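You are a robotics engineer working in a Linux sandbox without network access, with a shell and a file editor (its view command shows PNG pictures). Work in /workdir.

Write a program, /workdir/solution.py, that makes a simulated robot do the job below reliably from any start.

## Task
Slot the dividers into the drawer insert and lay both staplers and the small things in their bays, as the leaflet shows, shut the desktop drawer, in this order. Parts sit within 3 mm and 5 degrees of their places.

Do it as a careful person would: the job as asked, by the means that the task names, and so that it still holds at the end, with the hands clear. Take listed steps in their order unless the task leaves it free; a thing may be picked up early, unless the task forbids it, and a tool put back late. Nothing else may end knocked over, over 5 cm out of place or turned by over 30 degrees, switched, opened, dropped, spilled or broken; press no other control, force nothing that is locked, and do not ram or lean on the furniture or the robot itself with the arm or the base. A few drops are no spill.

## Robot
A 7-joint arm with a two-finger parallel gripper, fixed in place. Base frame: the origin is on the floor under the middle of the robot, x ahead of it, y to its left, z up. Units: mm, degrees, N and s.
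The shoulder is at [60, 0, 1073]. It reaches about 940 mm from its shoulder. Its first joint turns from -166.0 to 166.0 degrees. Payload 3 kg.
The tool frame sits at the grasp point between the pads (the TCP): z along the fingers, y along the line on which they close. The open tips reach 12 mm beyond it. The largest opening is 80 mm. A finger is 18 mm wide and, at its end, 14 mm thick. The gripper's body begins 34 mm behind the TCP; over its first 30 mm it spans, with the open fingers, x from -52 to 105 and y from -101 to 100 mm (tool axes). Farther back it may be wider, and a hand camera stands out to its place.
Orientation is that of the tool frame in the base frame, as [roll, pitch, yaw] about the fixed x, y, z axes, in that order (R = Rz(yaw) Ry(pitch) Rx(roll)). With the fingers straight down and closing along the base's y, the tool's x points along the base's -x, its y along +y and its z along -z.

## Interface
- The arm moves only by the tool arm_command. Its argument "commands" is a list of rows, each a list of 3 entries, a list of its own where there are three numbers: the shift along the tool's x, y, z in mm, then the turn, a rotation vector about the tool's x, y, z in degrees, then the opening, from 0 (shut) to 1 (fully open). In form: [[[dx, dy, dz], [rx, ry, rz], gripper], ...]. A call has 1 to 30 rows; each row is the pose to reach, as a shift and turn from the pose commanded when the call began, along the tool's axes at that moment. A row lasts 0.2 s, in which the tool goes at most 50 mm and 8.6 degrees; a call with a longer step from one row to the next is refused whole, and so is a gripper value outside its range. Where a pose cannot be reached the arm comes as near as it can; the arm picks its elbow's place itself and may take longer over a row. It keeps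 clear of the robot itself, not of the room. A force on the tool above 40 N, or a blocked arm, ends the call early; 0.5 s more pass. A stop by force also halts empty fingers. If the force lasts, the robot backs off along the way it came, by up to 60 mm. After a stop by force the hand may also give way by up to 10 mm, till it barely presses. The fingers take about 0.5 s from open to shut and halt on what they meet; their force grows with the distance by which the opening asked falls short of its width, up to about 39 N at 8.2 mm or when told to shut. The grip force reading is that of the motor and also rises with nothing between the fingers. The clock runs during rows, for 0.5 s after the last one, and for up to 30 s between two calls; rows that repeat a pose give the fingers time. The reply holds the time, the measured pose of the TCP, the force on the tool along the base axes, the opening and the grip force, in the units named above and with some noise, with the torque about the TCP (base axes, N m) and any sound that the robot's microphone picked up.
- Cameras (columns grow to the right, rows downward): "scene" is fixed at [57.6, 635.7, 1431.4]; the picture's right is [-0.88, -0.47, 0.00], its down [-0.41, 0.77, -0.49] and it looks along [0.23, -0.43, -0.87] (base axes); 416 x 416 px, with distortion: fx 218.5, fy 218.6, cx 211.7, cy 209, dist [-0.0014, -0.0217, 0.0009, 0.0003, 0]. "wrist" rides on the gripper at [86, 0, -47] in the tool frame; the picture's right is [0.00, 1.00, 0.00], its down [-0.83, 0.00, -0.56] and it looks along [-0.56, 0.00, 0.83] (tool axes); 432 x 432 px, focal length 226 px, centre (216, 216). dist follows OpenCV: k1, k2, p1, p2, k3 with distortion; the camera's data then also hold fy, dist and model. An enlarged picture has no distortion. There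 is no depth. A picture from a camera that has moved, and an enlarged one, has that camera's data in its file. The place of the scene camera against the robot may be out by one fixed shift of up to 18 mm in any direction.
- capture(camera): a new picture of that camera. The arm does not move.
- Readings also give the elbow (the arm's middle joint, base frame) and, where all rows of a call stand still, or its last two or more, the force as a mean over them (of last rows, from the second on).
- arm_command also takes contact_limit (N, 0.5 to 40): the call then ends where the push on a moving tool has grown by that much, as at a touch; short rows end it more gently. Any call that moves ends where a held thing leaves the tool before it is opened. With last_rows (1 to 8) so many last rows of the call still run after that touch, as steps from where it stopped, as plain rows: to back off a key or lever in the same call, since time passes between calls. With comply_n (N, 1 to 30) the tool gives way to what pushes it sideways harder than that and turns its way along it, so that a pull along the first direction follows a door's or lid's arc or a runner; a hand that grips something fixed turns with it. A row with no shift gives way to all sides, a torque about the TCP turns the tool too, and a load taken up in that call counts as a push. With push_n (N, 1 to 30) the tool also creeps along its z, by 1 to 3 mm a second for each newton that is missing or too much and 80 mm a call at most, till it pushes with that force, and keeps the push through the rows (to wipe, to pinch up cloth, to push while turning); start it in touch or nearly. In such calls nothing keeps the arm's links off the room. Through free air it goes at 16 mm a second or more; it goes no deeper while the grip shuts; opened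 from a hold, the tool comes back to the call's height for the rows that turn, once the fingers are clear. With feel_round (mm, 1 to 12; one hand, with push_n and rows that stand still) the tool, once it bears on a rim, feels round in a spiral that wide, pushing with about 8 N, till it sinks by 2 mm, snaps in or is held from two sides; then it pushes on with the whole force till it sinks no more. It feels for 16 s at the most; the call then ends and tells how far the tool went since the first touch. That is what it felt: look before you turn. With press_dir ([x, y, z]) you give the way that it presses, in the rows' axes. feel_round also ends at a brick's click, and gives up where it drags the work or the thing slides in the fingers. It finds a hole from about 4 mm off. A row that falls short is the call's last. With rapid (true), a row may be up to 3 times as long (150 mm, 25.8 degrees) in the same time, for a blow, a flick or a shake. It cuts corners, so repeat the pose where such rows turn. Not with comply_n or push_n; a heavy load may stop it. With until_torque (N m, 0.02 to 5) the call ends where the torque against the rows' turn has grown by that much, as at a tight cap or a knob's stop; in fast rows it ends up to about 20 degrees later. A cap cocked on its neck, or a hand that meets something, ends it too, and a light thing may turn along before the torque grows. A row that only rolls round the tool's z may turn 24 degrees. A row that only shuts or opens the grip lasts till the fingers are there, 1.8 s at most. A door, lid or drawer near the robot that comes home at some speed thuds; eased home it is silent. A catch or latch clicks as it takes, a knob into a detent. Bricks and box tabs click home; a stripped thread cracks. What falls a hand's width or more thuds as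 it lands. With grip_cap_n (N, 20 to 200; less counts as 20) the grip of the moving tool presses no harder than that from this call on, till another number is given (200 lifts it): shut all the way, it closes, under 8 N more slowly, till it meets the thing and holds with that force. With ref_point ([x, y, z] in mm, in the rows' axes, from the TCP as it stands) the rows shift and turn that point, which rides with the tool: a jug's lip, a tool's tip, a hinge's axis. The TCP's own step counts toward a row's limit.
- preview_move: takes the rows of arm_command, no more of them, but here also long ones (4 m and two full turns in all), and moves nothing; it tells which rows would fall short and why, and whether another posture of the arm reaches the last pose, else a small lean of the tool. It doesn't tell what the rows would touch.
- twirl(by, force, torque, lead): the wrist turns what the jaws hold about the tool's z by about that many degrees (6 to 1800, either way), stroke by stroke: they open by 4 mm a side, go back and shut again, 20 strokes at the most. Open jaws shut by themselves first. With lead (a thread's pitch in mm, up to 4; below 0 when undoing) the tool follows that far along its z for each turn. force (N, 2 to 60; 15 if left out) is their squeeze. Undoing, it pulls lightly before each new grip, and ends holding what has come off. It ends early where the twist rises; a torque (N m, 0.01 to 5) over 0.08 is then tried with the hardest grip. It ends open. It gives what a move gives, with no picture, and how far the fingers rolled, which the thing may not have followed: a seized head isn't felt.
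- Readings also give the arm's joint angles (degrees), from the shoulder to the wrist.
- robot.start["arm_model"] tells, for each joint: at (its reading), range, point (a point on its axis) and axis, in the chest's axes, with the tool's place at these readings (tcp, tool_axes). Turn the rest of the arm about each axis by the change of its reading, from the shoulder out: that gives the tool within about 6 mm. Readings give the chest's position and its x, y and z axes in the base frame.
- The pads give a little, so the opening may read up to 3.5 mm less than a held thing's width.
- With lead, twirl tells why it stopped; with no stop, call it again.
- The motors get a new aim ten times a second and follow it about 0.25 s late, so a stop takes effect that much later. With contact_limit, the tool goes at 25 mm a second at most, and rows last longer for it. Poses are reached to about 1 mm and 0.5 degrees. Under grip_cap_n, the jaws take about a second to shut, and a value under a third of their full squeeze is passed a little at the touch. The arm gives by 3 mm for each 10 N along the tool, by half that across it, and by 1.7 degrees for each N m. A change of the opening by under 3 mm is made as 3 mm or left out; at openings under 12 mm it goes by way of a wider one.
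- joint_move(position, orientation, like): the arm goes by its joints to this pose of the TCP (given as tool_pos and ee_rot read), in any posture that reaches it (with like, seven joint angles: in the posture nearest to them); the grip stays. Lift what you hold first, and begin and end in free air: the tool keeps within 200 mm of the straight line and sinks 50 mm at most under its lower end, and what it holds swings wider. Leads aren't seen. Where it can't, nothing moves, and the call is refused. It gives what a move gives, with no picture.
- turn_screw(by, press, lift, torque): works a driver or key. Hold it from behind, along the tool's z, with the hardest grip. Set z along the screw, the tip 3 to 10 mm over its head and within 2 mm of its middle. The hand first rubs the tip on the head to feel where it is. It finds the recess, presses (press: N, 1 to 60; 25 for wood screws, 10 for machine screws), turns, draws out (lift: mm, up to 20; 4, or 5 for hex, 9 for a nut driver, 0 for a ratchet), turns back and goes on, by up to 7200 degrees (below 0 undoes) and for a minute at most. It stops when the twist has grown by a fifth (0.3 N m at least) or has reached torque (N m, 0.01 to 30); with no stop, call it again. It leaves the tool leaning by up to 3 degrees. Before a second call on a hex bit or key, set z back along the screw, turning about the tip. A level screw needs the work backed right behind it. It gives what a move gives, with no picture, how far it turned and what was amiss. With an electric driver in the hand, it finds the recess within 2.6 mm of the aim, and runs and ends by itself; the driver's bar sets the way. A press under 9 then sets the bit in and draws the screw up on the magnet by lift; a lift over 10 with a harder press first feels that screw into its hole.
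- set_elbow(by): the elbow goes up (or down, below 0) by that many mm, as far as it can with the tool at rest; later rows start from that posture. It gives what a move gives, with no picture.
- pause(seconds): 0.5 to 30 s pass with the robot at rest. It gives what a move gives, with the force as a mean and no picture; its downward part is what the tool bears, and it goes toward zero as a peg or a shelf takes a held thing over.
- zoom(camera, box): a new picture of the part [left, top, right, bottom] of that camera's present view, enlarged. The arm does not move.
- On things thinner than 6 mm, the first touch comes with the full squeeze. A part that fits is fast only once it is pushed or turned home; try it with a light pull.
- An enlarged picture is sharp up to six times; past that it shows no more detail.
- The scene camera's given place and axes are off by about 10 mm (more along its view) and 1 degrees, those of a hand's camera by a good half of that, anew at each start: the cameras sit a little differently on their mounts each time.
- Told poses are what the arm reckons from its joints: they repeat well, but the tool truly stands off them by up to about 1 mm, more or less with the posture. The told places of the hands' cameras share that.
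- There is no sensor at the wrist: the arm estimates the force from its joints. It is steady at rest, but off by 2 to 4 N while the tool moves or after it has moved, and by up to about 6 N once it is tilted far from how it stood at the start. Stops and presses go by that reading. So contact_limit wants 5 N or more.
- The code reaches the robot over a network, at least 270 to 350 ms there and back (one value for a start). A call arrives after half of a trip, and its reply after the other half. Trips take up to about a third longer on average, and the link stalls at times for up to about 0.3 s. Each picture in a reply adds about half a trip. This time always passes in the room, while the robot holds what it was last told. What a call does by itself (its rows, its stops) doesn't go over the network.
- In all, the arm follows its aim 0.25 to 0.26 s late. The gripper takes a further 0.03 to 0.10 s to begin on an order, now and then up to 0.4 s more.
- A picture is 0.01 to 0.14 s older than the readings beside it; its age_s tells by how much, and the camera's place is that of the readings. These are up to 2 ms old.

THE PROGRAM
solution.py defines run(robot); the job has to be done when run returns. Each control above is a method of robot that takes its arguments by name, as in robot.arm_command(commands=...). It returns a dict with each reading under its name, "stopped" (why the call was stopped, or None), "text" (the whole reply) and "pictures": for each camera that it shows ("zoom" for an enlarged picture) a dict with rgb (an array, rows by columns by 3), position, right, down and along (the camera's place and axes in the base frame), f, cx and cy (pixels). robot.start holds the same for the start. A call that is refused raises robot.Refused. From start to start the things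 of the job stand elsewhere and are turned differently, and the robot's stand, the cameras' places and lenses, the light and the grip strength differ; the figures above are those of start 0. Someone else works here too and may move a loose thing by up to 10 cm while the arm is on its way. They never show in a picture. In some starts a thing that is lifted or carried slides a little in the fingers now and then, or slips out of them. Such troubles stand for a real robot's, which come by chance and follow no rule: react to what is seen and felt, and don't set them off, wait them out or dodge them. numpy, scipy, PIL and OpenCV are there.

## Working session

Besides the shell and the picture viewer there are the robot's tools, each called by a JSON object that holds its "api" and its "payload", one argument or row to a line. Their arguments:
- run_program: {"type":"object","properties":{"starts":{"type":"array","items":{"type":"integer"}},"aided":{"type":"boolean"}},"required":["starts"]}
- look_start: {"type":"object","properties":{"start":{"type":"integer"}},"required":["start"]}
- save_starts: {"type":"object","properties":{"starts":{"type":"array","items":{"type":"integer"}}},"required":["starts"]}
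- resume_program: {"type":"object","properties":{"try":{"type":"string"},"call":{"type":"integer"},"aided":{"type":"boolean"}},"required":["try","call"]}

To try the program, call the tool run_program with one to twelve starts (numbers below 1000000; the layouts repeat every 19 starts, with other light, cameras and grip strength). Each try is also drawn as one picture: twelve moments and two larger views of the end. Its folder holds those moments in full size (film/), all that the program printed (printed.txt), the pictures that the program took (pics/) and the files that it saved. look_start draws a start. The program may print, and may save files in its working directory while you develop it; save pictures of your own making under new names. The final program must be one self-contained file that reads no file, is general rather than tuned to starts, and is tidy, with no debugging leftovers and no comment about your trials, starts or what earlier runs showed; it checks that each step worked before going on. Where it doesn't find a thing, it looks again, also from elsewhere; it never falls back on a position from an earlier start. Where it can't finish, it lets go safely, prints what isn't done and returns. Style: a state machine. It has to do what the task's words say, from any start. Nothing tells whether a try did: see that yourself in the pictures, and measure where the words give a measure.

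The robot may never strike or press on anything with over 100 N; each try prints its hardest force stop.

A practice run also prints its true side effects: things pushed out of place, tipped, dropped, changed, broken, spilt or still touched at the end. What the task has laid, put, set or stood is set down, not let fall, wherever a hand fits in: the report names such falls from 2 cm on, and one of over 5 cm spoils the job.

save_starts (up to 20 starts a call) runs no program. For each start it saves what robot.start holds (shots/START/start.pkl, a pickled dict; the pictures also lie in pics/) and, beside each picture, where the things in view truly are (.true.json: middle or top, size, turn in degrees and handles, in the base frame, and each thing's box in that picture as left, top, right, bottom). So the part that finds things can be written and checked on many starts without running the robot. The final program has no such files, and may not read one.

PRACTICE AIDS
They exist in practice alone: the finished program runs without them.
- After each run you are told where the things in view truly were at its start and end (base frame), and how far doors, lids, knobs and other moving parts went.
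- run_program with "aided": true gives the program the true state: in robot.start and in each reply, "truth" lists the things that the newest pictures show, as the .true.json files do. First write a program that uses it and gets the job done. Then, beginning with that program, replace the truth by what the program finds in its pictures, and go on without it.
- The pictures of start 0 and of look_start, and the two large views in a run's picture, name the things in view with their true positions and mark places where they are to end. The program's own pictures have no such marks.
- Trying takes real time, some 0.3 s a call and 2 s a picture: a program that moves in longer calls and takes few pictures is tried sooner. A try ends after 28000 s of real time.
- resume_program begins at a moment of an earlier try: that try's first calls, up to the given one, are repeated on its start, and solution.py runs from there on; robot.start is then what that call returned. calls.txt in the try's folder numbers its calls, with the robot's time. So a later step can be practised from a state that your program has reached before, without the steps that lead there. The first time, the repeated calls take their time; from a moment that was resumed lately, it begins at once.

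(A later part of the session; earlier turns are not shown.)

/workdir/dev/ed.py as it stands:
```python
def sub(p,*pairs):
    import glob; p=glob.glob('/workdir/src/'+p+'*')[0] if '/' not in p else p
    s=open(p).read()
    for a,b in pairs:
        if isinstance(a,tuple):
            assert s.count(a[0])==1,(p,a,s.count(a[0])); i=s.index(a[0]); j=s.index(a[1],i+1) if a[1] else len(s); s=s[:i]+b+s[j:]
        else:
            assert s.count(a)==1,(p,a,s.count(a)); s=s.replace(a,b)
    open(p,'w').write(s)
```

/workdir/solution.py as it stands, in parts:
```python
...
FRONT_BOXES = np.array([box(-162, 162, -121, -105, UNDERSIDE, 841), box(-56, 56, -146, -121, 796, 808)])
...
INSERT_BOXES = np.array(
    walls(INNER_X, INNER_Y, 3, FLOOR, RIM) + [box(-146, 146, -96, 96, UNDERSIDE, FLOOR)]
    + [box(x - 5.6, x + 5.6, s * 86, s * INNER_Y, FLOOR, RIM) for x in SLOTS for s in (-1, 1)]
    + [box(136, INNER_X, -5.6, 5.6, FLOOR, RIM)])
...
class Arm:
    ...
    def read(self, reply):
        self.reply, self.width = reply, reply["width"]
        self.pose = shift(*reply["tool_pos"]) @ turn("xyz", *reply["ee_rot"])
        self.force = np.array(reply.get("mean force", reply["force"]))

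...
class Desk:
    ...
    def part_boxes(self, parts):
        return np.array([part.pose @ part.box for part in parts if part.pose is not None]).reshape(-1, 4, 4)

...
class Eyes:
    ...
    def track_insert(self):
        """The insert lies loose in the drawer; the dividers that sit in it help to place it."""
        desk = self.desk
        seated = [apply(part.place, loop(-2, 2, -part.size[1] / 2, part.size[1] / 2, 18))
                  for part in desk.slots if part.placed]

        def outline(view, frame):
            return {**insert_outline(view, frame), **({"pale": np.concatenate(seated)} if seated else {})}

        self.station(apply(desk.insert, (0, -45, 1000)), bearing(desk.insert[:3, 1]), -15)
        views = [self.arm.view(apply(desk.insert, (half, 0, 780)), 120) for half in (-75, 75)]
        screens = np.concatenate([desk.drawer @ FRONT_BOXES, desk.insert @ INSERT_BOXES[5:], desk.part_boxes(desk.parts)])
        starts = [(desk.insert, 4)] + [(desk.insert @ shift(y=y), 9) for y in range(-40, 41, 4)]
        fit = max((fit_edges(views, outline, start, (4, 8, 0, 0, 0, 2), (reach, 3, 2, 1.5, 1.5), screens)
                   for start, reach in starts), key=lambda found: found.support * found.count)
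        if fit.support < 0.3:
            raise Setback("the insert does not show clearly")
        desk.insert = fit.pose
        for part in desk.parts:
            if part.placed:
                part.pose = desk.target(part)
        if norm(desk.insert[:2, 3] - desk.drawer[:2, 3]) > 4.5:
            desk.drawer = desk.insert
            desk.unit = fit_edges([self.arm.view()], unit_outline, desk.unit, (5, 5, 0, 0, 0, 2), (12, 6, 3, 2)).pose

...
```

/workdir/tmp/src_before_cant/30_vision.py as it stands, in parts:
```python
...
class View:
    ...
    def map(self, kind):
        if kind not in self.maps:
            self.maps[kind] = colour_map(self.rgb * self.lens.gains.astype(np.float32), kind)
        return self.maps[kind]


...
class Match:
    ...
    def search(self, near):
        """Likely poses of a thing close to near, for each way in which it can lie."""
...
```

```bash
cd /workdir && cat src/[1-9]*.py > solution.py && python3 -m py_compile solution.py && python3 - <<'EOF'
import ast,re,collections
s=open('/workdir/solution.py').read(); t=ast.parse(s)
words=collections.Counter(re.findall(r'[A-Za-z_]\w*',s))
defs=[n.name for n in ast.walk(t) if isinstance(n,(ast.FunctionDef,ast.ClassDef))]
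names=[n.id for n in ast.walk(t) if isinstance(n,ast.Name) and isinstance(n.ctx,ast.Store)]
imps=[(a.asname or a.name) for n in ast.walk(t) if isinstance(n,(ast.Import,ast.ImportFrom)) for a in n.names]
print('once:',sorted({d for d in defs+names+imps if words[d]==1}))
print('long:',[(i+1,len(l)) for i,l in enumerate(s.split('\n')) if len(l)>120])
EOF
grep -n -i -E "truth|open\(|pickle|debug|trial|start [0-9]|TODO|print\(|imwrite|sleep" solution.py; sed -n 1,40p solution.py
```

```text
once: ['__call__', 'check', 'choose', 'lay', 'nudge', 'recover', 'reopen', 'review']
long: [(1157, 122)]
438:    def unpack(trial):
439:        change = trial @ basis
442:    def misses(trial, matches):
443:        body, mount = unpack(trial)
480:        trials = np.vstack([best, mean, chance.multivariate_normal(mean, cover, crowd)])
481:        scores = score(start @ twist(trials))
482:        elite = trials[np.argsort(-scores)[:crowd // 8]]
595:    trial, edge = np.nonzero(sides)
596:    (x0, y0), (x1, y1) = view.pixels(apply(to_camera[trial], mesh[edge, :2])).transpose(1, 2, 0)
598:    np.minimum.at(top, trial, np.minimum(y0, y1))
599:    np.maximum.at(bottom, trial, np.maximum(y0, y1))
602:    ys = (top[:, None] + pitch[:, None] * (np.arange(lines) + 0.5))[trial]
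606:    signs = sides[trial, edge] * np.sign(y0 - y1)
607:    return pitch * np.bincount(trial[k], signs[k] * sample(sums, np.c_[x, y]), len(frames))
694:            trials = offsets @ (shift(*near) @ turn("xyz", *lie, range(0, 360, 20)))[:, None]
695:            scores = self(trials.reshape(-1, 4, 4)).reshape(len(trials), -1)
697:            starts += [trials[k, scores[k].argmax()] for k in (first, (first + 9) % 18)]
1495:def footprint(part):
1507:    (level, half), obstacles = footprint(part), desk.obstacles(part)
1536:    (level, half), obstacles = footprint(part), desk.obstacles(part)
1601:        print("Not done: " + "; ".join(left) + "." if left else "All parts are in place and the drawer is shut.")
1607:            print(f"{state.name} ({self.part.name if self.part else 'drawer'}): {trouble}")
1638:        print(f"The {self.part.name} {reason}.")
1811:    def reopen(self):
import itertools
import math
from dataclasses import dataclass, field, replace
from enum import Enum, auto

import cv2
import numpy as np
from scipy.spatial import ConvexHull
from scipy.spatial.transform import Rotation

# ---------------------------------------------------------------------------------------
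# Geometry. A pose is a 4x4 matrix; a box is the 4x4 matrix that maps the cube [-1, 1]^3
# onto it. Lengths are in mm, angles in degrees.
# ---------------------------------------------------------------------------------------

inv = np.linalg.inv
norm = np.linalg.norm
UP = np.array([0.0, 0.0, 1.0])
CUBE = np.array(list(itertools.product((-1.0, 1.0), repeat=3)))
NO_BOXES = np.zeros((0, 4, 4))


def pose(rotation, position=(0.0, 0.0, 0.0)):
    out = np.zeros(np.broadcast_shapes(np.shape(rotation)[:-2], np.shape(position)[:-1]) + (4, 4))
    out[..., :3, :3], out[..., :3, 3], out[..., 3, 3] = rotation, position, 1.0
    return out


def rows(*columns):
    return np.stack(np.broadcast_arrays(*columns), axis=-1).astype(float)


def combinations(*choices):
    """One array for each argument; together they run through all combinations."""
    return [grid.ravel() for grid in np.meshgrid(*choices, indexing="ij")]


def shift(x=0.0, y=0.0, z=0.0):
    return pose(np.eye(3), rows(x, y, z))
```

```bash
cd /workdir && grep -n "guess" src/*.py; python3 - <<'EOF'
import re
exec(open('/workdir/dev/ed.py').read())
p='/workdir/src/30_vision.py'; s=open(p).read()
assert 'guess' not in s
s=re.sub(r'\btrials\b','guesses',s); s=re.sub(r'\btrial\b','guess',s); open(p,'w').write(s)
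sub('45',("""        screens = np.concatenate([desk.drawer @ FRONT_BOXES, desk.insert @ INSERT_BOXES[5:], desk.part_boxes(desk.parts)])
""","""        screens = np.concatenate([desk.drawer @ FRONT_BOXES, desk.insert @ INSERT_BOXES[5:],
                                  desk.part_boxes(desk.parts)])
"""))
sub('10',("import itertools\n",'''"""Slot the dividers into the drawer insert, lay the stationery in its bays and shut the drawer.

The wrist camera finds the drawer and each part by fitting their shapes to its pictures. Grips are
planned against a box model of the desk. Every part is looked at again once it is let go, and is
pushed or taken anew until it sits in its place. The state machine, Job, is at the end of the file.
"""

import itertools
'''))
EOF
cat src/[1-9]*.py > solution.py && python3 -m py_compile solution.py && awk 'length>120' solution.py | wc -l; wc solution.py
```

```text
src/30_vision.py:223:def spot_standing(views, standing, guess, most_turn, lookalikes):
src/30_vision.py:224:    """The level frame round guess in which dividers stand at the given poses, by their pale tops."""
src/30_vision.py:232:        return shown * (1 + 0.02 * frames[:, :3, 0] @ guess[:3, 0])
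src/30_vision.py:235:    groups = [guess @ turn("z", yaw) @ places for yaw in range(-most_turn, most_turn, 4)]
src/45_looking.py:175:        guess = desk.drawer @ shift(-280, -30) if desk.rack is None else desk.rack
src/45_looking.py:176:        centres = itertools.chain([guess[:3, 3]], self.sightings(next(iter(desk.racked))))
src/45_looking.py:181:                rack = spot_standing(views, desk.racked, pose(guess[:3, :3], (x, y, 0)),
1
 1892 11564 93182 solution.py
Traceback (most recent call last):
  File "<stdin>", line 4, in <module>
AssertionError
```

```bash
cd /workdir && grep -c -w -E "option|options" src/30_vision.py; python3 - <<'EOF'
import re
exec(open('/workdir/dev/ed.py').read())
p='/workdir/src/30_vision.py'; s=open(p).read()
assert not re.search(r'\bcandidates?\b',s)
s=re.sub(r'\btrials\b','candidates',s); s=re.sub(r'\btrial\b','candidate',s); open(p,'w').write(s)
sub('45',("""        screens = np.concatenate([desk.drawer @ FRONT_BOXES, desk.insert @ INSERT_BOXES[5:], desk.part_boxes(desk.parts)])
""","""        screens = np.concatenate([desk.drawer @ FRONT_BOXES, desk.insert @ INSERT_BOXES[5:],
                                  desk.part_boxes(desk.parts)])
"""))
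sub('10',("import itertools\n",'''"""Slot the dividers into the drawer insert, lay the stationery in its bays and shut the drawer.

The wrist camera finds the drawer and each part by fitting their shapes to its pictures. Grips are
planned against a box model of the desk. Every part is looked at again once it is let go, and is
pushed or taken anew until it sits in its place. The state machine, Job, is at the end of the file.
"""

import itertools
'''))
EOF
cat src/[1-9]*.py > solution.py && python3 -m py_compile solution.py && awk 'length>120' solution.py | wc -l; wc solution.py; md5sum solution.py
```

```text
0
0
 1900 11642 93687 solution.py
ddec37b63074965a2bb950c1c19de9ed  solution.py
```

{"api": "run_program", "payload": {
  "starts": [96,97,98,99,100,101,102,103,104,105,106,107],
  "aided": false
}}

```text
start 96: the program ran to its end; ended at 827 s after 395 calls; force stops 0; side effects: none; picture: runs/036_start96/film.png
truly, at the start (base frame, mm): plain divider middle [76.0, 671.0, 766.0], turned -41.0 degrees; plain divider middle [130.0, 623.0, 766.0], turned -41.0 degrees; notched divider middle [157.0, 599.0, 766.0], turned -41.0 degrees; short divider middle [104.0, 648.0, 766.0], turned -41.0 degrees; red stapler middle [523.0, 318.0, 773.0], turned 135.0 degrees; blue stapler middle [574.0, 267.0, 773.0], turned 135.0 degrees; yellow staple refill middle [556.0, 122.0, 759.0], turned 83.0 degrees; green staple remover middle [633.0, 213.0, 765.0], turned -45.0 degrees; orange tape roll middle [682.0, 142.0, 749.0], turned 109.0 degrees; desktop drawer middle [322.0, 450.0, 777.0], slid to 200.0 (shut 0.0, open 200.0); drawer insert middle [359.0, 486.0, 776.0], turned -45.0 degrees; stationery board middle [580.0, 262.0,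 744.0], turned -45.0 degrees; desktop drawer unit middle [506.0, 633.0, 792.0], turned -45.0 degrees
truly, at the end (base frame, mm): plain divider middle [498.0, 627.0, 781.0], turned -45.0 degrees; notched divider middle [549.0, 578.0, 781.0], turned -45.0 degrees; short divider middle [550.0, 576.0, 781.0], turned -135.0 degrees; blue stapler middle [473.0, 652.0, 788.0], turned 135.0 degrees; yellow staple refill middle [489.0, 568.0, 774.0], turned -45.0 degrees; green staple remover middle [557.0, 637.0, 780.0], turned -45.0 degrees; desktop drawer middle [464.0, 591.0, 777.0], slid to -0.0 (shut 0.0, open 200.0); desktop drawer unit middle [506.0, 633.0, 792.0], turned -45.0 degrees; drawer insert middle [499.0, 626.0, 776.0], turned -45.0 degrees; divider rack middle [116.0, 635.0, 750.0], turned -41.0 degrees; stationery board middle [580.0, 262.0, 744.0], turned -45.0 degrees; drawer leaflet middle [708.0, 791.0, 873.0], turned -44.0 degrees
truly, parts that move: desktop drawer slides from 0 (shut) to 200 (open) mm: 200 at the start, -0 to 200 on the way, -0 at the end
All parts are in place and the drawer is shut.

start 97: the program ran to its end; ended at 976 s after 459 calls; force stops 0; side effects: none; picture: runs/036_start97/film.png
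truly, at the start (base frame, mm): plain divider middle [597.0, 323.0, 766.0], turned -90.0 degrees; plain divider middle [596.0, 251.0, 766.0], turned -90.0 degrees; notched divider middle [596.0, 215.0, 766.0], turned -90.0 degrees; short divider middle [598.0, 287.0, 766.0], turned -90.0 degrees; red stapler middle [645.0, -245.0, 773.0], turned 90.0 degrees; blue stapler middle [645.0, -317.0, 773.0], turned 90.0 degrees; yellow staple refill middle [573.0, -418.0, 759.0], turned 21.0 degrees; green staple remover middle [670.0, -390.0, 765.0], turned 32.0 degrees; orange tape roll middle [700.0, -483.0, 749.0], turned -114.0 degrees; desktop drawer middle [596.0, -10.0, 777.0], slid to 200.0 (shut 0.0, open 200.0); stationery board middle [645.0, -325.0, 744.0], turned -90.0 degrees
truly, at the end (base frame, mm): plain divider middle [847.0, 60.0, 781.0], turned -90.0 degrees; plain divider middle [847.0, -11.0, 781.0], turned -90.0 degrees; notched divider middle [846.0, -82.0, 781.0], turned -90.0 degrees; short divider middle [847.0, -84.0, 781.0], turned 180.0 degrees; red stapler middle [846.0, 97.0, 788.0], turned 90.0 degrees; blue stapler middle [847.0, 25.0, 788.0], turned 90.0 degrees; yellow staple refill middle [801.0, -47.0, 774.0], turned -90.0 degrees; green staple remover middle [895.0, -47.0, 780.0], turned -90.0 degrees; orange tape roll middle [800.0, -121.0, 772.0], turned 40.0 degrees; desktop drawer middle [796.0, -10.0, 777.0], slid to -0.0 (shut 0.0, open 200.0); desktop drawer unit middle [855.0, -10.0, 792.0], turned -90.0 degrees; drawer insert middle [847.0, -12.0, 776.0], turned -90.0 degrees; divider rack middle [596.0, 269.0, 750.0], turned -90.0 degrees; stationery board middle [645.0, -325.0, 744.0], turned -90.0 degrees; drawer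 leaflet middle [1103.0, 16.0, 873.0], turned -88.0 degrees
truly, parts that move: desktop drawer slides from 0 (shut) to 200 (open) mm: 200 at the start, -0 to 200 on the way, -0 at the end
All parts are in place and the drawer is shut.

start 98: the program ran to its end; ended at 858 s after 400 calls; force stops 0; side effects: none; picture: runs/036_start98/film.png
truly, at the start (base frame, mm): plain divider middle [225.0, 606.0, 766.0], turned -52.0 degrees; plain divider middle [270.0, 549.0, 766.0], turned -52.0 degrees; notched divider middle [292.0, 521.0, 766.0], turned -52.0 degrees; short divider middle [248.0, 579.0, 766.0], turned -52.0 degrees; red stapler middle [665.0, 248.0, 773.0], turned 135.0 degrees; blue stapler middle [716.0, 197.0, 773.0], turned 135.0 degrees; yellow staple refill middle [717.0, 93.0, 759.0], turned -150.0 degrees; green staple remover middle [802.0, 112.0, 765.0], turned -67.0 degrees; orange tape roll middle [836.0, 204.0, 757.0], turned -45.0 degrees; desktop drawer middle [464.0, 379.0, 777.0], slid to 200.0 (shut 0.0, open 200.0); divider rack middle [258.0, 563.0, 750.0], turned -52.0 degrees; drawer insert middle [500.0, 415.0, 776.0], turned -45.0 degrees
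truly, at the end (base frame, mm): plain divider middle [590.0, 608.0, 781.0], turned -45.0 degrees; plain divider middle [639.0, 559.0, 781.0], turned 134.0 degrees; notched divider middle [689.0, 507.0, 781.0], turned 135.0 degrees; short divider middle [690.0, 506.0, 781.0], turned -135.0 degrees; red stapler middle [565.0, 635.0, 788.0], turned 134.0 degrees; blue stapler middle [614.0, 584.0, 788.0], turned 134.0 degrees; yellow staple refill middle [629.0, 499.0, 774.0], turned -46.0 degrees; green staple remover middle [698.0, 566.0, 780.0], turned -46.0 degrees; orange tape roll middle [681.0, 447.0, 772.0], turned 5.0 degrees; desktop drawer middle [605.0, 520.0, 777.0], slid to -0.0 (shut 0.0, open 200.0); desktop drawer unit middle [647.0, 562.0, 792.0], turned -45.0 degrees; drawer insert middle [640.0, 557.0, 776.0], turned -45.0 degrees; divider rack middle [258.0, 564.0, 750.0], turned -52.0 degrees; stationery board middle [721.0, 191.0, 744.0], turned -45.0 degrees; drawer leaflet middle [856.0, 693.0, 873.0], turned -46.0 degrees
truly, parts that move: desktop drawer slides from 0 (shut) to 200 (open) mm: 200 at the start, -0 to 200 on the way, -0 at the end
All parts are in place and the drawer is shut.

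start 99: the program ran to its end; ended at 874 s after 405 calls; force stops 0; side effects: none; picture: runs/036_start99/film.png
truly, at the start (base frame, mm): plain divider middle [180.0, 770.0, 766.0], turned -40.0 degrees; plain divider middle [235.0, 723.0, 766.0], turned -40.0 degrees; notched divider middle [263.0, 700.0, 766.0], turned -40.0 degrees; short divider middle [209.0, 748.0, 766.0], turned -40.0 degrees; red stapler middle [559.0, 354.0, 773.0], turned 135.0 degrees; blue stapler middle [610.0, 303.0, 773.0], turned 135.0 degrees; yellow staple refill middle [771.0, 310.0, 759.0], turned -106.0 degrees; green staple remover middle [665.0, 274.0, 765.0], turned 141.0 degrees; orange tape roll middle [733.0, 226.0, 754.0], turned -138.0 degrees; desktop drawer middle [358.0, 485.0, 777.0], slid to 200.0 (shut 0.0, open 200.0)
truly, at the end (base frame, mm): plain divider middle [534.0, 666.0, 781.0], turned -45.0 degrees; notched divider middle [584.0, 615.0, 781.0], turned -45.0 degrees; short divider middle [586.0, 614.0, 781.0], turned -135.0 degrees; blue stapler middle [509.0, 691.0, 788.0], turned 135.0 degrees; yellow staple refill middle [525.0, 607.0, 774.0], turned -45.0 degrees; green staple remover middle [593.0, 675.0, 780.0], turned -45.0 degrees; desktop drawer middle [499.0, 626.0, 777.0], slid to -0.0 (shut 0.0, open 200.0); desktop drawer unit middle [541.0, 668.0, 792.0], turned -45.0 degrees; drawer insert middle [535.0, 665.0, 776.0], turned -45.0 degrees; divider rack middle [222.0, 735.0, 750.0], turned -40.0 degrees; stationery board middle [615.0, 297.0, 744.0], turned -45.0 degrees; drawer leaflet middle [767.0, 792.0, 873.0], turned -47.0 degrees
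truly, parts that move: desktop drawer slides from 0 (shut) to 200 (open) mm: 200 at the start, -0 to 200 on the way, -0 at the end
All parts are in place and the drawer is shut.

start 100: the program ran to its end; ended at 932 s after 424 calls; force stops 0; side effects: none; picture: runs/036_start100/film.png
truly, at the start (base frame, mm): plain divider middle [110.0, 689.0, 766.0], turned -50.0 degrees; plain divider middle [156.0, 634.0, 766.0], turned -50.0 degrees; notched divider middle [179.0, 607.0, 766.0], turned -50.0 degrees; short divider middle [134.0, 663.0, 766.0], turned -50.0 degrees; red stapler middle [523.0, 318.0, 773.0], turned 135.0 degrees; blue stapler middle [574.0, 267.0, 773.0], turned 135.0 degrees; yellow staple refill middle [599.0, 107.0, 757.0], turned 114.0 degrees; green staple remover middle [693.0, 180.0, 762.0], turned -5.0 degrees; orange tape roll middle [694.0, 274.0, 757.0], turned -45.0 degrees; desktop drawer middle [322.0, 450.0, 777.0], slid to 200.0 (shut 0.0, open 200.0); drawer insert middle [358.0, 486.0, 776.0], turned -45.0 degrees; divider rack middle [144.0, 648.0, 750.0], turned -50.0 degrees
truly, at the end (base frame, mm): plain divider middle [450.0, 678.0, 781.0], turned -45.0 degrees; plain divider middle [500.0, 629.0, 781.0], turned -45.0 degrees; notched divider middle [550.0, 578.0, 781.0], turned -45.0 degrees; short divider middle [552.0, 577.0, 781.0], turned -135.0 degrees; red stapler middle [423.0, 703.0, 788.0], turned 135.0 degrees; blue stapler middle [474.0, 653.0, 788.0], turned 135.0 degrees; yellow staple refill middle [491.0, 570.0, 774.0], turned -45.0 degrees; green staple remover middle [559.0, 637.0, 780.0], turned -45.0 degrees; orange tape roll middle [543.0, 518.0, 772.0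], turned -18.0 degrees; desktop drawer middle [464.0, 591.0, 777.0], slid to -0.0 (shut 0.0, open 200.0); desktop drawer unit middle [505.0, 633.0, 792.0], turned -45.0 degrees; drawer insert middle [501.0, 627.0, 776.0], turned -45.0 degrees; divider rack middle [145.0, 648.0, 750.0], turned -50.0 degrees; stationery board middle [580.0, 262.0, 744.0], turned -45.0 degrees; drawer leaflet middle [664.0, 815.0, 873.0], turned -42.0 degrees
truly, parts that move: desktop drawer slides from 0 (shut) to 200 (open) mm: 200 at the start, -0 to 200 on the way, -0 at the end
LAY (yellow staple refill): it left the fingers
LAY (yellow staple refill): it left the fingers
All parts are in place and the drawer is shut.

start 101: the program ran to its end; ended at 832 s after 391 calls; force stops 0; side effects: none; picture: runs/036_start101/film.png
truly, at the start (base frame, mm): plain divider middle [303.0, 680.0, 766.0], turned -50.0 degrees; plain divider middle [349.0, 624.0, 766.0], turned -50.0 degrees; notched divider middle [372.0, 597.0, 766.0], turned -50.0 degrees; short divider middle [327.0, 653.0, 766.0], turned -50.0 degrees; red stapler middle [700.0, 283.0, 773.0], turned 135.0 degrees; blue stapler middle [751.0, 232.0, 773.0], turned 135.0 degrees; yellow staple refill middle [745.0, 89.0, 759.0], turned 93.0 degrees; green staple remover middle [841.0, 135.0, 764.0], turned -104.0 degrees; orange tape roll middle [877.0, 209.0, 757.0], turned -64.0 degrees; desktop drawer middle [499.0, 414.0, 777.0], slid to 200.0 (shut 0.0, open 200.0)
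truly, at the end (base frame, mm): plain divider middle [627.0, 641.0, 781.0], turned -45.0 degrees; plain divider middle [676.0, 591.0, 781.0], turned -45.0 degrees; notched divider middle [726.0, 541.0, 781.0], turned -45.0 degrees; short divider middle [728.0, 539.0, 781.0], turned -135.0 degrees; blue stapler middle [651.0, 616.0, 788.0], turned 135.0 degrees; yellow staple refill middle [667.0, 532.0, 774.0], turned -45.0 degrees; green staple remover middle [736.0, 600.0, 780.0], turned -45.0 degrees; desktop drawer middle [640.0, 556.0, 777.0], slid to -0.0 (shut 0.0, open 200.0); desktop drawer unit middle [682.0, 598.0, 792.0], turned -45.0 degrees; drawer insert middle [677.0, 590.0, 776.0], turned -45.0 degrees; divider rack middle [338.0, 638.0, 750.0], turned -50.0 degrees; stationery board middle [757.0, 226.0, 744.0], turned -45.0 degrees; drawer leaflet middle [881.0, 745.0, 873.0], turned -44.0 degrees
truly, parts that move: desktop drawer slides from 0 (shut) to 200 (open) mm: 200 at the start, -0 to 200 on the way, -0 at the end
All parts are in place and the drawer is shut.

start 102: the program ran to its end; ended at 1008 s after 460 calls; force stops 0; side effects: none; picture: runs/036_start102/film.png
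truly, at the start (base frame, mm): plain divider middle [154.0, 524.0, 766.0], turned -46.0 degrees; plain divider middle [204.0, 473.0, 766.0], turned -46.0 degrees; notched divider middle [229.0, 447.0, 766.0], turned -46.0 degrees; short divider middle [180.0, 500.0, 766.0], turned -46.0 degrees; red stapler middle [594.0, 177.0, 773.0], turned 135.0 degrees; blue stapler middle [694.0, 238.0, 773.0], turned -132.0 degrees; yellow staple refill middle [629.0, -39.0, 758.0], turned 27.0 degrees; green staple remover middle [746.0, 31.0, 762.0], turned -66.0 degrees; orange tape roll middle [803.0, 97.0, 755.0], turned -88.0 degrees; desktop drawer middle [393.0, 308.0, 777.0], slid to 200.0 (shut 0.0, open 200.0); drawer insert middle [429.0, 344.0, 776.0], turned -45.0 degrees; stationery board middle [651.0, 120.0, 744.0], turned -45.0 degrees
truly, at the end (base frame, mm): plain divider middle [522.0, 536.0, 781.0], turned -45.0 degrees; plain divider middle [572.0, 486.0, 781.0], turned -45.0 degrees; notched divider middle [622.0, 436.0, 781.0], turned -45.0 degrees; short divider middle [624.0, 435.0, 781.0], turned -135.0 degrees; red stapler middle [495.0, 562.0, 788.0], turned 136.0 degrees; blue stapler middle [547.0, 511.0, 788.0], turned 135.0 degrees; yellow staple refill middle [564.0, 428.0, 774.0], turned -45.0 degrees; green staple remover middle [631.0, 495.0, 780.0], turned -45.0 degrees; orange tape roll middle [615.0, 376.0, 772.0], turned 98.0 degrees; desktop drawer middle [534.0, 450.0, 777.0], slid to -0.0 (shut 0.0, open 200.0); desktop drawer unit middle [576.0, 491.0, 792.0], turned -45.0 degrees; drawer insert middle [573.0, 485.0, 776.0], turned -45.0 degrees; divider rack middle [191.0, 486.0, 750.0], turned -46.0 degrees; stationery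 board middle [651.0, 120.0, 744.0], turned -45.0 degrees; drawer leaflet middle [756.0, 669.0, 873.0], turned -46.0 degrees
truly, parts that move: desktop drawer slides from 0 (shut) to 200 (open) mm: 200 at the start, -0 to 200 on the way, -0 at the end
SQUARE (short divider): it left the fingers
LAY (orange tape roll): it left the fingers
LAY (green staple remover): it left the fingers
All parts are in place and the drawer is shut.

start 103: the program ran to its end; ended at 874 s after 393 calls; force stops 0; side effects: none; picture: runs/036_start103/film.png
truly, at the start (base frame, mm): plain divider middle [245.0, 701.0, 766.0], turned -33.0 degrees; plain divider middle [305.0, 661.0, 766.0], turned -33.0 degrees; notched divider middle [335.0, 642.0, 766.0], turned -33.0 degrees; short divider middle [276.0, 682.0, 766.0], turned -33.0 degrees; red stapler middle [665.0, 318.0, 773.0], turned 135.0 degrees; blue stapler middle [716.0, 267.0, 773.0], turned 135.0 degrees; yellow staple refill middle [663.0, 148.0, 759.0], turned 80.0 degrees; green staple remover middle [860.0, 181.0, 757.0], turned -6.0 degrees; orange tape roll middle [836.0, 274.0, 757.0], turned -45.0 degrees; desktop drawer middle [464.0, 450.0, 777.0], slid to 200.0 (shut 0.0, open 200.0); divider rack middle [290.0, 671.0, 750.0], turned -33.0 degrees; drawer insert middle [500.0, 486.0, 776.0], turned -45.0 degrees
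truly, at the end (base frame, mm): plain divider middle [593.0, 678.0, 781.0], turned -45.0 degrees; plain divider middle [643.0, 629.0, 781.0], turned -45.0 degrees; notched divider middle [694.0, 578.0, 781.0], turned -45.0 degrees; short divider middle [694.0, 577.0, 781.0], turned -135.0 degrees; red stapler middle [567.0, 703.0, 788.0], turned 135.0 degrees; blue stapler middle [618.0, 653.0, 788.0], turned 135.0 degrees; yellow staple refill middle [635.0, 570.0, 774.0], turned -45.0 degrees; green staple remover middle [702.0, 637.0, 780.0], turned -43.0 degrees; orange tape roll middle [687.0, 517.0, 772.0], turned 135.0 degrees; desktop drawer middle [605.0, 591.0, 777.0], slid to -0.0 (shut 0.0, open 200.0); desktop drawer unit middle [647.0, 633.0, 792.0], turned -45.0 degrees; drawer insert middle [644.0, 627.0, 776.0], turned -45.0 degrees; divider rack middle [290.0, 671.0, 750.0], turned -33.0 degrees; stationery board middle [721.0, 262.0, 744.0], turned -45.0 degrees; drawer leaflet middle [823.0, 804.0, 873.0], turned -45.0 degrees
truly, parts that move: desktop drawer slides from 0 (shut) to 200 (open) mm: 200 at the start, -0 to 200 on the way, -0 at the end
All parts are in place and the drawer is shut.

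start 104: the program ran to its end; ended at 895 s after 422 calls; force stops 0; side effects: none; picture: runs/036_start104/film.png
truly, at the start (base frame, mm): plain divider middle [192.0, 700.0, 766.0], turned -47.0 degrees; plain divider middle [240.0, 647.0, 766.0], turned -47.0 degrees; notched divider middle [265.0, 620.0, 766.0], turned -47.0 degrees; short divider middle [217.0, 674.0, 766.0], turned -47.0 degrees; red stapler middle [559.0, 283.0, 773.0], turned 135.0 degrees; blue stapler middle [609.0, 232.0, 773.0], turned 135.0 degrees; yellow staple refill middle [616.0, 54.0, 757.0], turned -30.0 degrees; green staple remover middle [736.0, 130.0, 757.0], turned 149.0 degrees; orange tape roll middle [730.0, 239.0, 757.0], turned -45.0 degrees; desktop drawer middle [358.0, 414.0, 777.0], slid to 200.0 (shut 0.0, open 200.0); divider rack middle [228.0, 660.0, 750.0], turned -47.0 degrees; drawer insert middle [394.0, 451.0, 776.0], turned -45.0 degrees
truly, at the end (base frame, mm): plain divider middle [483.0, 643.0, 781.0], turned -45.0 degrees; plain divider middle [533.0, 594.0, 781.0], turned -45.0 degrees; notched divider middle [583.0, 543.0, 781.0], turned -45.0 degrees; short divider middle [584.0, 542.0, 781.0], turned -135.0 degrees; blue stapler middle [508.0, 619.0, 788.0], turned 135.0 degrees; yellow staple refill middle [525.0, 535.0, 774.0], turned -45.0 degrees; green staple remover middle [592.0, 604.0, 780.0], turned -45.0 degrees; orange tape roll middle [577.0, 484.0, 772.0], turned 45.0 degrees; desktop drawer middle [499.0, 556.0, 777.0], slid to -0.0 (shut 0.0, open 200.0); desktop drawer unit middle [541.0, 598.0, 792.0], turned -45.0 degrees; drawer insert middle [534.0, 592.0, 776.0], turned -45.0 degrees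; divider rack middle [227.0, 661.0, 750.0], turned -47.0 degrees; stationery board middle [615.0, 226.0, 744.0], turned -45.0 degrees; drawer leaflet middle [712.0, 786.0, 873.0], turned -44.0 degrees
truly, parts that move: desktop drawer slides from 0 (shut) to 200 (open) mm: 200 at the start, -0 to 200 on the way, -0 at the end
SLOT (short divider): the divider did not go down its slots
All parts are in place and the drawer is shut.

start 105: the program ran to its end; ended at 891 s after 397 calls; force stops 0; side effects: none; picture: runs/036_start105/film.png
truly, at the start (base frame, mm): plain divider middle [161.0, 672.0, 766.0], turned -48.0 degrees; plain divider middle [209.0, 619.0, 766.0], turned -48.0 degrees; notched divider middle [233.0, 592.0, 766.0], turned -48.0 degrees; short divider middle [186.0, 646.0, 766.0], turned -48.0 degrees; red stapler middle [559.0, 283.0, 773.0], turned 135.0 degrees; blue stapler middle [610.0, 232.0, 773.0], turned 135.0 degrees; yellow staple refill middle [632.0, 93.0, 759.0], turned 29.0 degrees; green staple remover middle [688.0, 194.0, 765.0], turned -125.0 degrees; orange tape roll middle [786.0, 156.0, 749.0], turned 4.0 degrees; desktop drawer middle [358.0, 414.0, 777.0], slid to 200.0 (shut 0.0, open 200.0); drawer insert middle [394.0, 450.0, 776.0], turned -45.0 degrees; divider rack middle [197.0, 632.0, 750.0], turned -48.0 degrees
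truly, at the end (base frame, mm): plain divider middle [486.0, 642.0, 781.0], turned -45.0 degrees; plain divider middle [536.0, 593.0, 781.0], turned -45.0 degrees; notched divider middle [587.0, 543.0, 781.0], turned -45.0 degrees; short divider middle [588.0, 542.0, 781.0], turned -135.0 degrees; red stapler middle [460.0, 668.0, 788.0], turned 135.0 degrees; blue stapler middle [511.0, 618.0, 788.0], turned 135.0 degrees; yellow staple refill middle [528.0, 534.0, 774.0], turned -45.0 degrees; green staple remover middle [595.0, 602.0, 780.0], turned -45.0 degrees; orange tape roll middle [580.0, 482.0, 772.0], turned 4.0 degrees; desktop drawer middle [499.0, 556.0, 777.0], slid to -0.0 (shut 0.0, open 200.0); desktop drawer unit middle [541.0, 598.0, 792.0], turned -45.0 degrees; drawer insert middle [537.0, 592.0, 776.0], turned -45.0 degrees; divider rack middle [198.0, 631.0, 750.0], turned -49.0 degrees; stationery board middle [615.0, 226.0, 744.0], turned -45.0 degrees; drawer leaflet middle [674.0, 808.0, 873.0], turned -46.0 degrees
truly, parts that move: desktop drawer slides from 0 (shut) to 200 (open) mm: 200 at the start, -0 to 200 on the way, -0 at the end
All parts are in place and the drawer is shut.

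start 106: the program ran to its end; ended at 919 s after 415 calls; force stops 0; side effects: none; picture: runs/036_start106/film.png
truly, at the start (base frame, mm): plain divider middle [288.0, 730.0, 766.0], turned -49.0 degrees; plain divider middle [335.0, 675.0, 766.0], turned -49.0 degrees; notched divider middle [359.0, 648.0, 766.0], turned -49.0 degrees; short divider middle [313.0, 703.0, 766.0], turned -49.0 degrees; red stapler middle [665.0, 318.0, 773.0], turned 135.0 degrees; blue stapler middle [738.0, 305.0, 773.0], turned -54.0 degrees; yellow staple refill middle [728.0, 172.0, 759.0], turned -96.0 degrees; green staple remover middle [816.0, 138.0, 757.0], turned 55.0 degrees; orange tape roll middle [787.0, 244.0, 757.0], turned -11.0 degrees; desktop drawer middle [464.0, 450.0, 777.0], slid to 200.0 (shut 0.0, open 200.0); drawer insert middle [500.0, 486.0, 776.0], turned -45.0 degrees
truly, at the end (base frame, mm): plain divider middle [591.0, 680.0, 781.0], turned -45.0 degrees; plain divider middle [640.0, 630.0, 781.0], turned -45.0 degrees; notched divider middle [690.0, 578.0, 781.0], turned -45.0 degrees; short divider middle [691.0, 577.0, 781.0], turned -136.0 degrees; red stapler middle [566.0, 707.0, 788.0], turned 135.0 degrees; blue stapler middle [616.0, 655.0, 788.0], turned 134.0 degrees; yellow staple refill middle [631.0, 571.0, 774.0], turned -46.0 degrees; green staple remover middle [699.0, 637.0, 780.0], turned -46.0 degrees; orange tape roll middle [682.0, 518.0, 772.0], turned -132.0 degrees; desktop drawer middle [605.0, 591.0, 777.0], slid to -0.0 (shut 0.0, open 200.0); desktop drawer unit middle [647.0, 633.0, 792.0], turned -45.0 degrees; drawer insert middle [641.0, 628.0, 776.0], turned -45.0 degrees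; divider rack middle [323.0, 689.0, 750.0], turned -49.0 degrees; stationery board middle [721.0, 262.0, 744.0], turned -45.0 degrees; drawer leaflet middle [787.0, 837.0, 873.0], turned -47.0 degrees
truly, parts that move: desktop drawer slides from 0 (shut) to 200 (open) mm: 200 at the start, -0 to 200 on the way, -0 at the end
All parts are in place and the drawer is shut.

start 107: the program ran to its end; ended at 845 s after 400 calls; force stops 0; side effects: none; picture: runs/036_start107/film.png
truly, at the start (base frame, mm): plain divider middle [212.0, 732.0, 766.0], turned -52.0 degrees; plain divider middle [256.0, 675.0, 766.0], turned -52.0 degrees; notched divider middle [278.0, 646.0, 766.0], turned -52.0 degrees; short divider middle [236.0, 704.0, 766.0], turned -52.0 degrees; red stapler middle [594.0, 318.0, 773.0], turned 135.0 degrees; blue stapler middle [593.0, 221.0, 773.0], turned -39.0 degrees; yellow staple refill middle [678.0, 176.0, 759.0], turned 47.0 degrees; green staple remover middle [753.0, 277.0, 765.0], turned -70.0 degrees; orange tape roll middle [773.0, 191.0, 754.0], turned -130.0 degrees; desktop drawer middle [393.0, 450.0, 777.0], slid to 200.0 (shut 0.0, open 200.0); drawer insert middle [429.0, 486.0, 776.0], turned -45.0 degrees
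truly, at the end (base frame, mm): plain divider middle [569.0, 629.0, 781.0], turned -45.0 degrees; notched divider middle [619.0, 578.0, 781.0], turned -45.0 degrees; short divider middle [621.0, 577.0, 781.0], turned -135.0 degrees; blue stapler middle [545.0, 655.0, 788.0], turned 135.0 degrees; yellow staple refill middle [561.0, 570.0, 774.0], turned -45.0 degrees; green staple remover middle [629.0, 638.0, 780.0], turned -45.0 degrees; orange tape roll middle [611.0, 518.0, 772.0], turned -70.0 degrees; desktop drawer middle [534.0, 591.0, 777.0], slid to -0.0 (shut 0.0, open 200.0); desktop drawer unit middle [576.0, 633.0, 792.0], turned -45.0 degrees; drawer insert middle [570.0, 628.0, 776.0], turned -45.0 degrees; divider rack middle [245.0, 689.0, 750.0], turned -52.0 degrees; stationery board middle [650.0, 262.0, 744.0], turned -45.0 degrees; drawer leaflet middle [771.0, 785.0, 873.0], turned -42.0 degrees
truly, parts that move: desktop drawer slides from 0 (shut) to 200 (open) mm: 200 at the start, -0 to 200 on the way, -0 at the end
All parts are in place and the drawer is shut.
```

```bash
cd /workdir && cat > tmp/fin.py <<'EOF'
import numpy as np,sys
PL=dict(p1=(-72,0),p2=(-2,0),n=(70,0),s=(71.5,0),r=(-108.5,0),b=(-37,0),y=(34,-47.5),g=(34,47.5),t=(107.5,-47.5))
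for line in open(sys.argv[1]):
    w=line.split(); st,ix,iy,a=w[0],*map(float,w[1:4]); c,s=np.cos(np.radians(a)),np.sin(np.radians(a))
    E={w[i]:np.hypot(*(np.array([[c,s],[-s,c]])@(float(w[i+1])-ix,float(w[i+2])-iy)-PL[w[i]])) for i in range(4,len(w),3)}
    print(st,'max %.1f'%max(E.values()),' '.join(f'{k}:{v:.1f}' for k,v in E.items()),'| not listed:',[k for k in PL if k not in E])
EOF
cat > tmp/036.txt <<'EOF'
96 499 626 -45 p2 498 627 n 549 578 s 550 576 b 473 652 y 489 568 g 557 637
97 847 -12 -90 p1 847 60 p2 847 -11 n 846 -82 s 847 -84 r 846 97 b 847 25 y 801 -47 g 895 -47 t 800 -121
98 640 557 -45 p1 590 608 p2 639 559 n 689 507 s 690 506 r 565 635 b 614 584 y 629 499 g 698 566 t 681 447
99 535 665 -45 p2 534 666 n 584 615 s 586 614 b 509 691 y 525 607 g 593 675
100 501 627 -45 p1 450 678 p2 500 629 n 550 578 s 552 577 r 423 703 b 474 653 y 491 570 g 559 637 t 543 518
101 677 590 -45 p1 627 641 p2 676 591 n 726 541 s 728 539 b 651 616 y 667 532 g 736 600
102 573 485 -45 p1 522 536 p2 572 486 n 622 436 s 624 435 r 495 562 b 547 511 y 564 428 g 631 495 t 615 376
103 644 627 -45 p1 593 678 p2 643 629 n 694 578 s 694 577 r 567 703 b 618 653 y 635 570 g 702 637 t 687 517
104 534 592 -45 p1 483 643 p2 533 594 n 583 543 s 584 542 b 508 619 y 525 535 g 592 604 t 577 484
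105 537 592 -45 p1 486 642 p2 536 593 n 587 543 s 588 542 r 460 668 b 511 618 y 528 534 g 595 602 t 580 482
106 641 628 -45 p1 591 680 p2 640 630 n 690 578 s 691 577 r 566 707 b 616 655 y 631 571 g 699 637 t 682 518
107 570 628 -45 p2 569 629 n 619 578 s 621 577 b 545 655 y 561 570 g 629 638 t 611 518
EOF
python3 tmp/fin.py tmp/036.txt; ls runs/036_start96 runs/036_start96/film; ls runs/036_start96/pics | tail -12
```

```text
96 max 1.6 p2:0.6 n:1.6 s:0.7 b:0.2 y:0.6 g:1.5 | not listed: ['p1', 'r', 't']
97 max 1.8 p1:0.0 p2:1.0 n:1.0 s:0.5 r:1.1 b:0.0 y:1.8 g:1.1 t:1.6 | not listed: []
98 max 2.1 p1:0.9 p2:0.7 n:0.7 s:0.7 r:2.1 b:0.9 y:1.5 g:0.7 t:1.5 | not listed: []
99 max 0.7 p2:0.6 n:0.7 s:0.6 b:0.2 y:0.6 g:0.6 | not listed: ['p1', 'r', 't']
100 max 1.5 p1:0.1 p2:0.7 n:0.7 s:0.7 r:1.5 b:0.9 y:0.8 g:0.6 t:0.7 | not listed: []
101 max 1.4 p1:0.9 p2:0.6 n:0.7 s:0.6 b:0.2 y:0.6 g:1.4 | not listed: ['r', 't']
102 max 1.3 p1:0.1 p2:0.6 n:0.7 s:0.7 r:1.3 b:0.2 y:0.8 g:0.6 t:0.7 | not listed: []
103 max 0.8 p1:0.1 p2:0.7 n:0.7 s:0.8 r:0.8 b:0.2 y:0.8 g:0.6 t:0.7 | not listed: []
104 max 2.5 p1:0.1 p2:0.7 n:0.7 s:0.8 b:0.9 y:0.8 g:2.5 t:1.7 | not listed: ['r']
105 max 0.9 p1:0.9 p2:0.6 n:0.7 s:0.7 r:0.8 b:0.2 y:0.7 g:0.6 t:0.7 | not listed: []
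106 max 2.9 p1:1.4 p2:0.7 n:0.7 s:0.7 r:2.9 b:1.4 y:0.8 g:0.7 t:1.5 | not listed: []
107 max 1.5 p2:0.6 n:0.7 s:0.6 b:1.4 y:0.7 g:1.4 t:1.5 | not listed: ['p1', 'r']
runs/036_start96:
calls.txt
film
film.png
pics
printed.txt
solution.py

runs/036_start96/film:
00_0s.png
01_31s.png
02_69s.png
03_93s.png
04_136s.png
05_188s.png
06_263s.png
07_371s.png
08_513s.png
09_607s.png
10_711s.png
11_827s.png
425_zoom.json
425_zoom.png
427_zoom.json
427_zoom.png
429_zoom.json
429_zoom.png
431_zoom.json
431_zoom.png
433_zoom.json
433_zoom.png
435_zoom.json
435_zoom.png
```

```bash
cd /workdir && cp solution.py tmp/final_036.py && python3 - <<'EOF'
import cv2,glob,numpy as np
ims=[]
for s in (96,99,101,104,107,102):
    f=sorted(glob.glob(f'runs/036_start{s}/pics/*_zoom.png'))[-2]
    im=cv2.resize(cv2.imread(f),(432,432)); cv2.putText(im,str(s),(4,18),0,0.6,(0,255,255),2); ims.append(im)
cv2.imwrite('tmp/rev036.png',np.vstack([np.hstack(ims[:3]),np.hstack(ims[3:])]))
EOF
for s in 96 99 101 104 107; do echo $s $(grep zoom runs/036_start$s/calls.txt | tail -1); done
```

```text
96 383 787.1 s zoom
99 393 834.3 s zoom
101 379 792.2 s zoom
104 410 856.0 s zoom
107 388 804.6 s zoom
```

View /workdir/tmp/rev036.png

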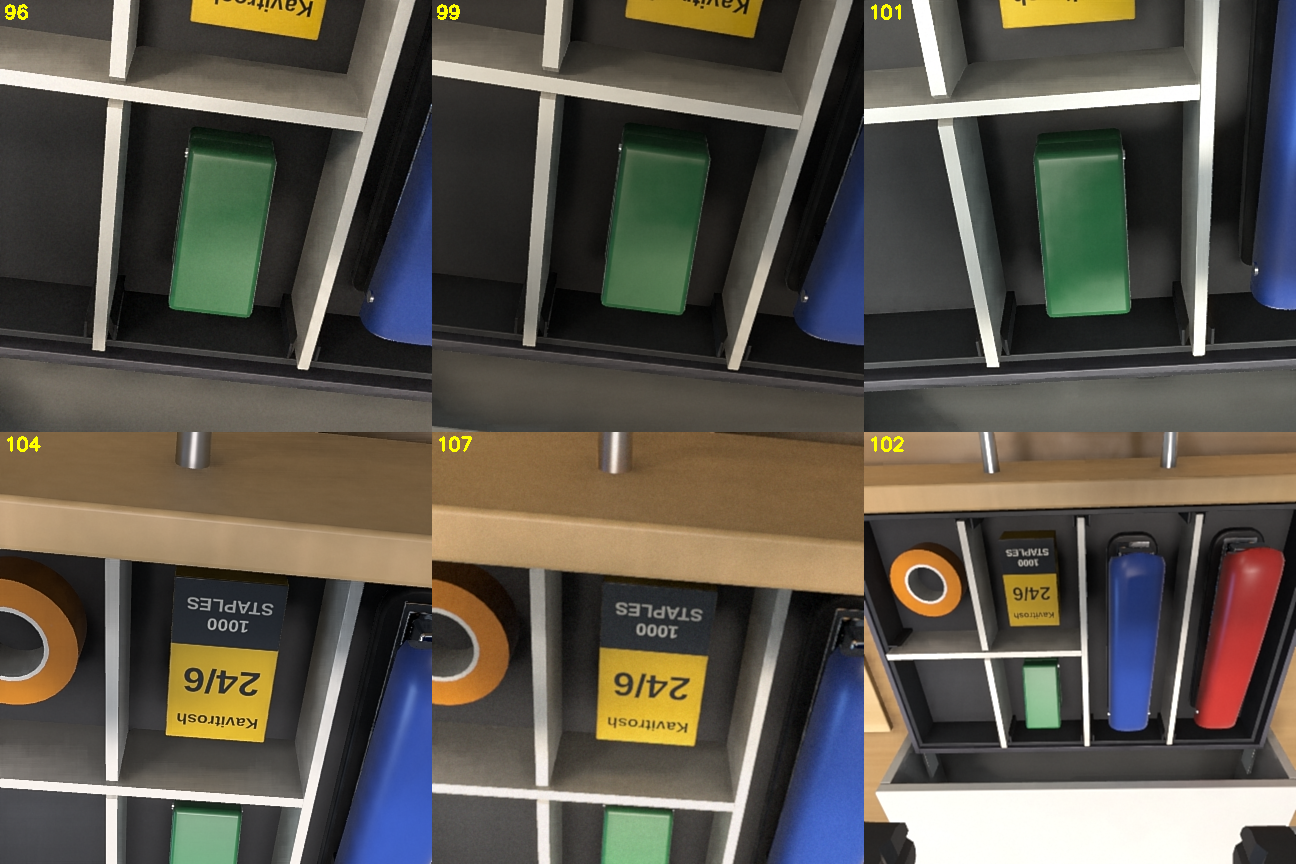

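View /workdir/runs/036_start102/film.png

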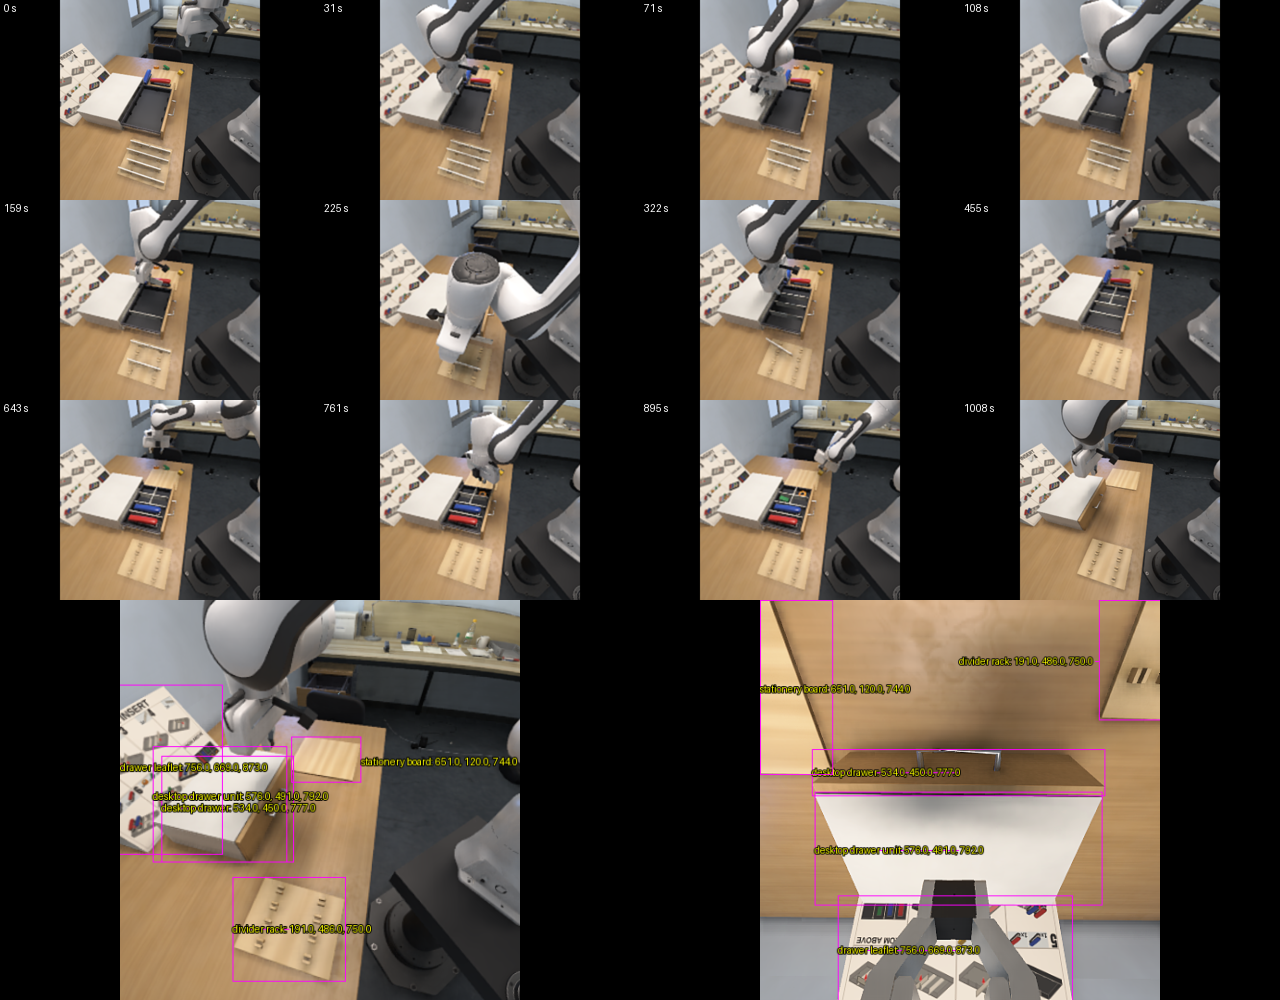

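```bash
cd /workdir && cmp solution.py tmp/final_036.py && printf 'def run(robot):\n    pass\n' > solution.py
```

```text
(no output)
```

{"api": "resume_program", "payload": {
  "try": "036_start96",
  "call": 383
}}

```text
start 96: the program ran to its end; ended at 787 s after 0 calls; force stops 0; side effects: none; picture: runs/037_start96/film.png
truly, at the start (base frame, mm): plain divider middle [76.0, 671.0, 766.0], turned -41.0 degrees; plain divider middle [130.0, 623.0, 766.0], turned -41.0 degrees; notched divider middle [157.0, 599.0, 766.0], turned -41.0 degrees; short divider middle [104.0, 648.0, 766.0], turned -41.0 degrees; red stapler middle [523.0, 318.0, 773.0], turned 135.0 degrees; blue stapler middle [574.0, 267.0, 773.0], turned 135.0 degrees; yellow staple refill middle [556.0, 122.0, 759.0], turned 83.0 degrees; green staple remover middle [633.0, 213.0, 765.0], turned -45.0 degrees; orange tape roll middle [682.0, 142.0, 749.0], turned 109.0 degrees; desktop drawer middle [322.0, 450.0, 777.0], slid to 200.0 (shut 0.0, open 200.0); drawer insert middle [359.0, 486.0, 776.0], turned -45.0 degrees; stationery board middle [580.0, 262.0, 744.0], turned -45.0 degrees; desktop drawer unit middle [506.0, 633.0, 792.0], turned -45.0 degrees
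truly, at the end (base frame, mm): plain divider middle [307.0, 536.0, 781.0], turned -45.0 degrees; plain divider middle [356.0, 486.0, 781.0], turned -45.0 degrees; notched divider middle [407.0, 436.0, 781.0], turned -45.0 degrees; short divider middle [408.0, 435.0, 781.0], turned -135.0 degrees; red stapler middle [281.0, 561.0, 788.0], turned 135.0 degrees; blue stapler middle [332.0, 511.0, 788.0], turned 135.0 degrees; yellow staple refill middle [348.0, 427.0, 774.0], turned -45.0 degrees; green staple remover middle [416.0, 496.0, 780.0], turned -45.0 degrees; orange tape roll middle [401.0, 375.0, 772.0], turned 109.0 degrees; desktop drawer middle [322.0, 450.0, 777.0], slid to 200.0 (shut 0.0, open 200.0); drawer insert middle [358.0, 485.0, 776.0], turned -45.0 degrees; desktop drawer unit middle [506.0, 633.0, 792.0], turned -45.0 degrees; divider rack middle [116.0, 635.0, 750.0], turned -41.0 degrees; stationery board middle [580.0, 262.0, 744.0], turned -45.0 degrees; drawer leaflet middle [708.0, 791.0, 873.0], turned -44.0 degrees
truly, parts that move: desktop drawer slides from 0 (shut) to 200 (open) mm: 200 at the start, 200 to 200 on the way, 200 at the end
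```

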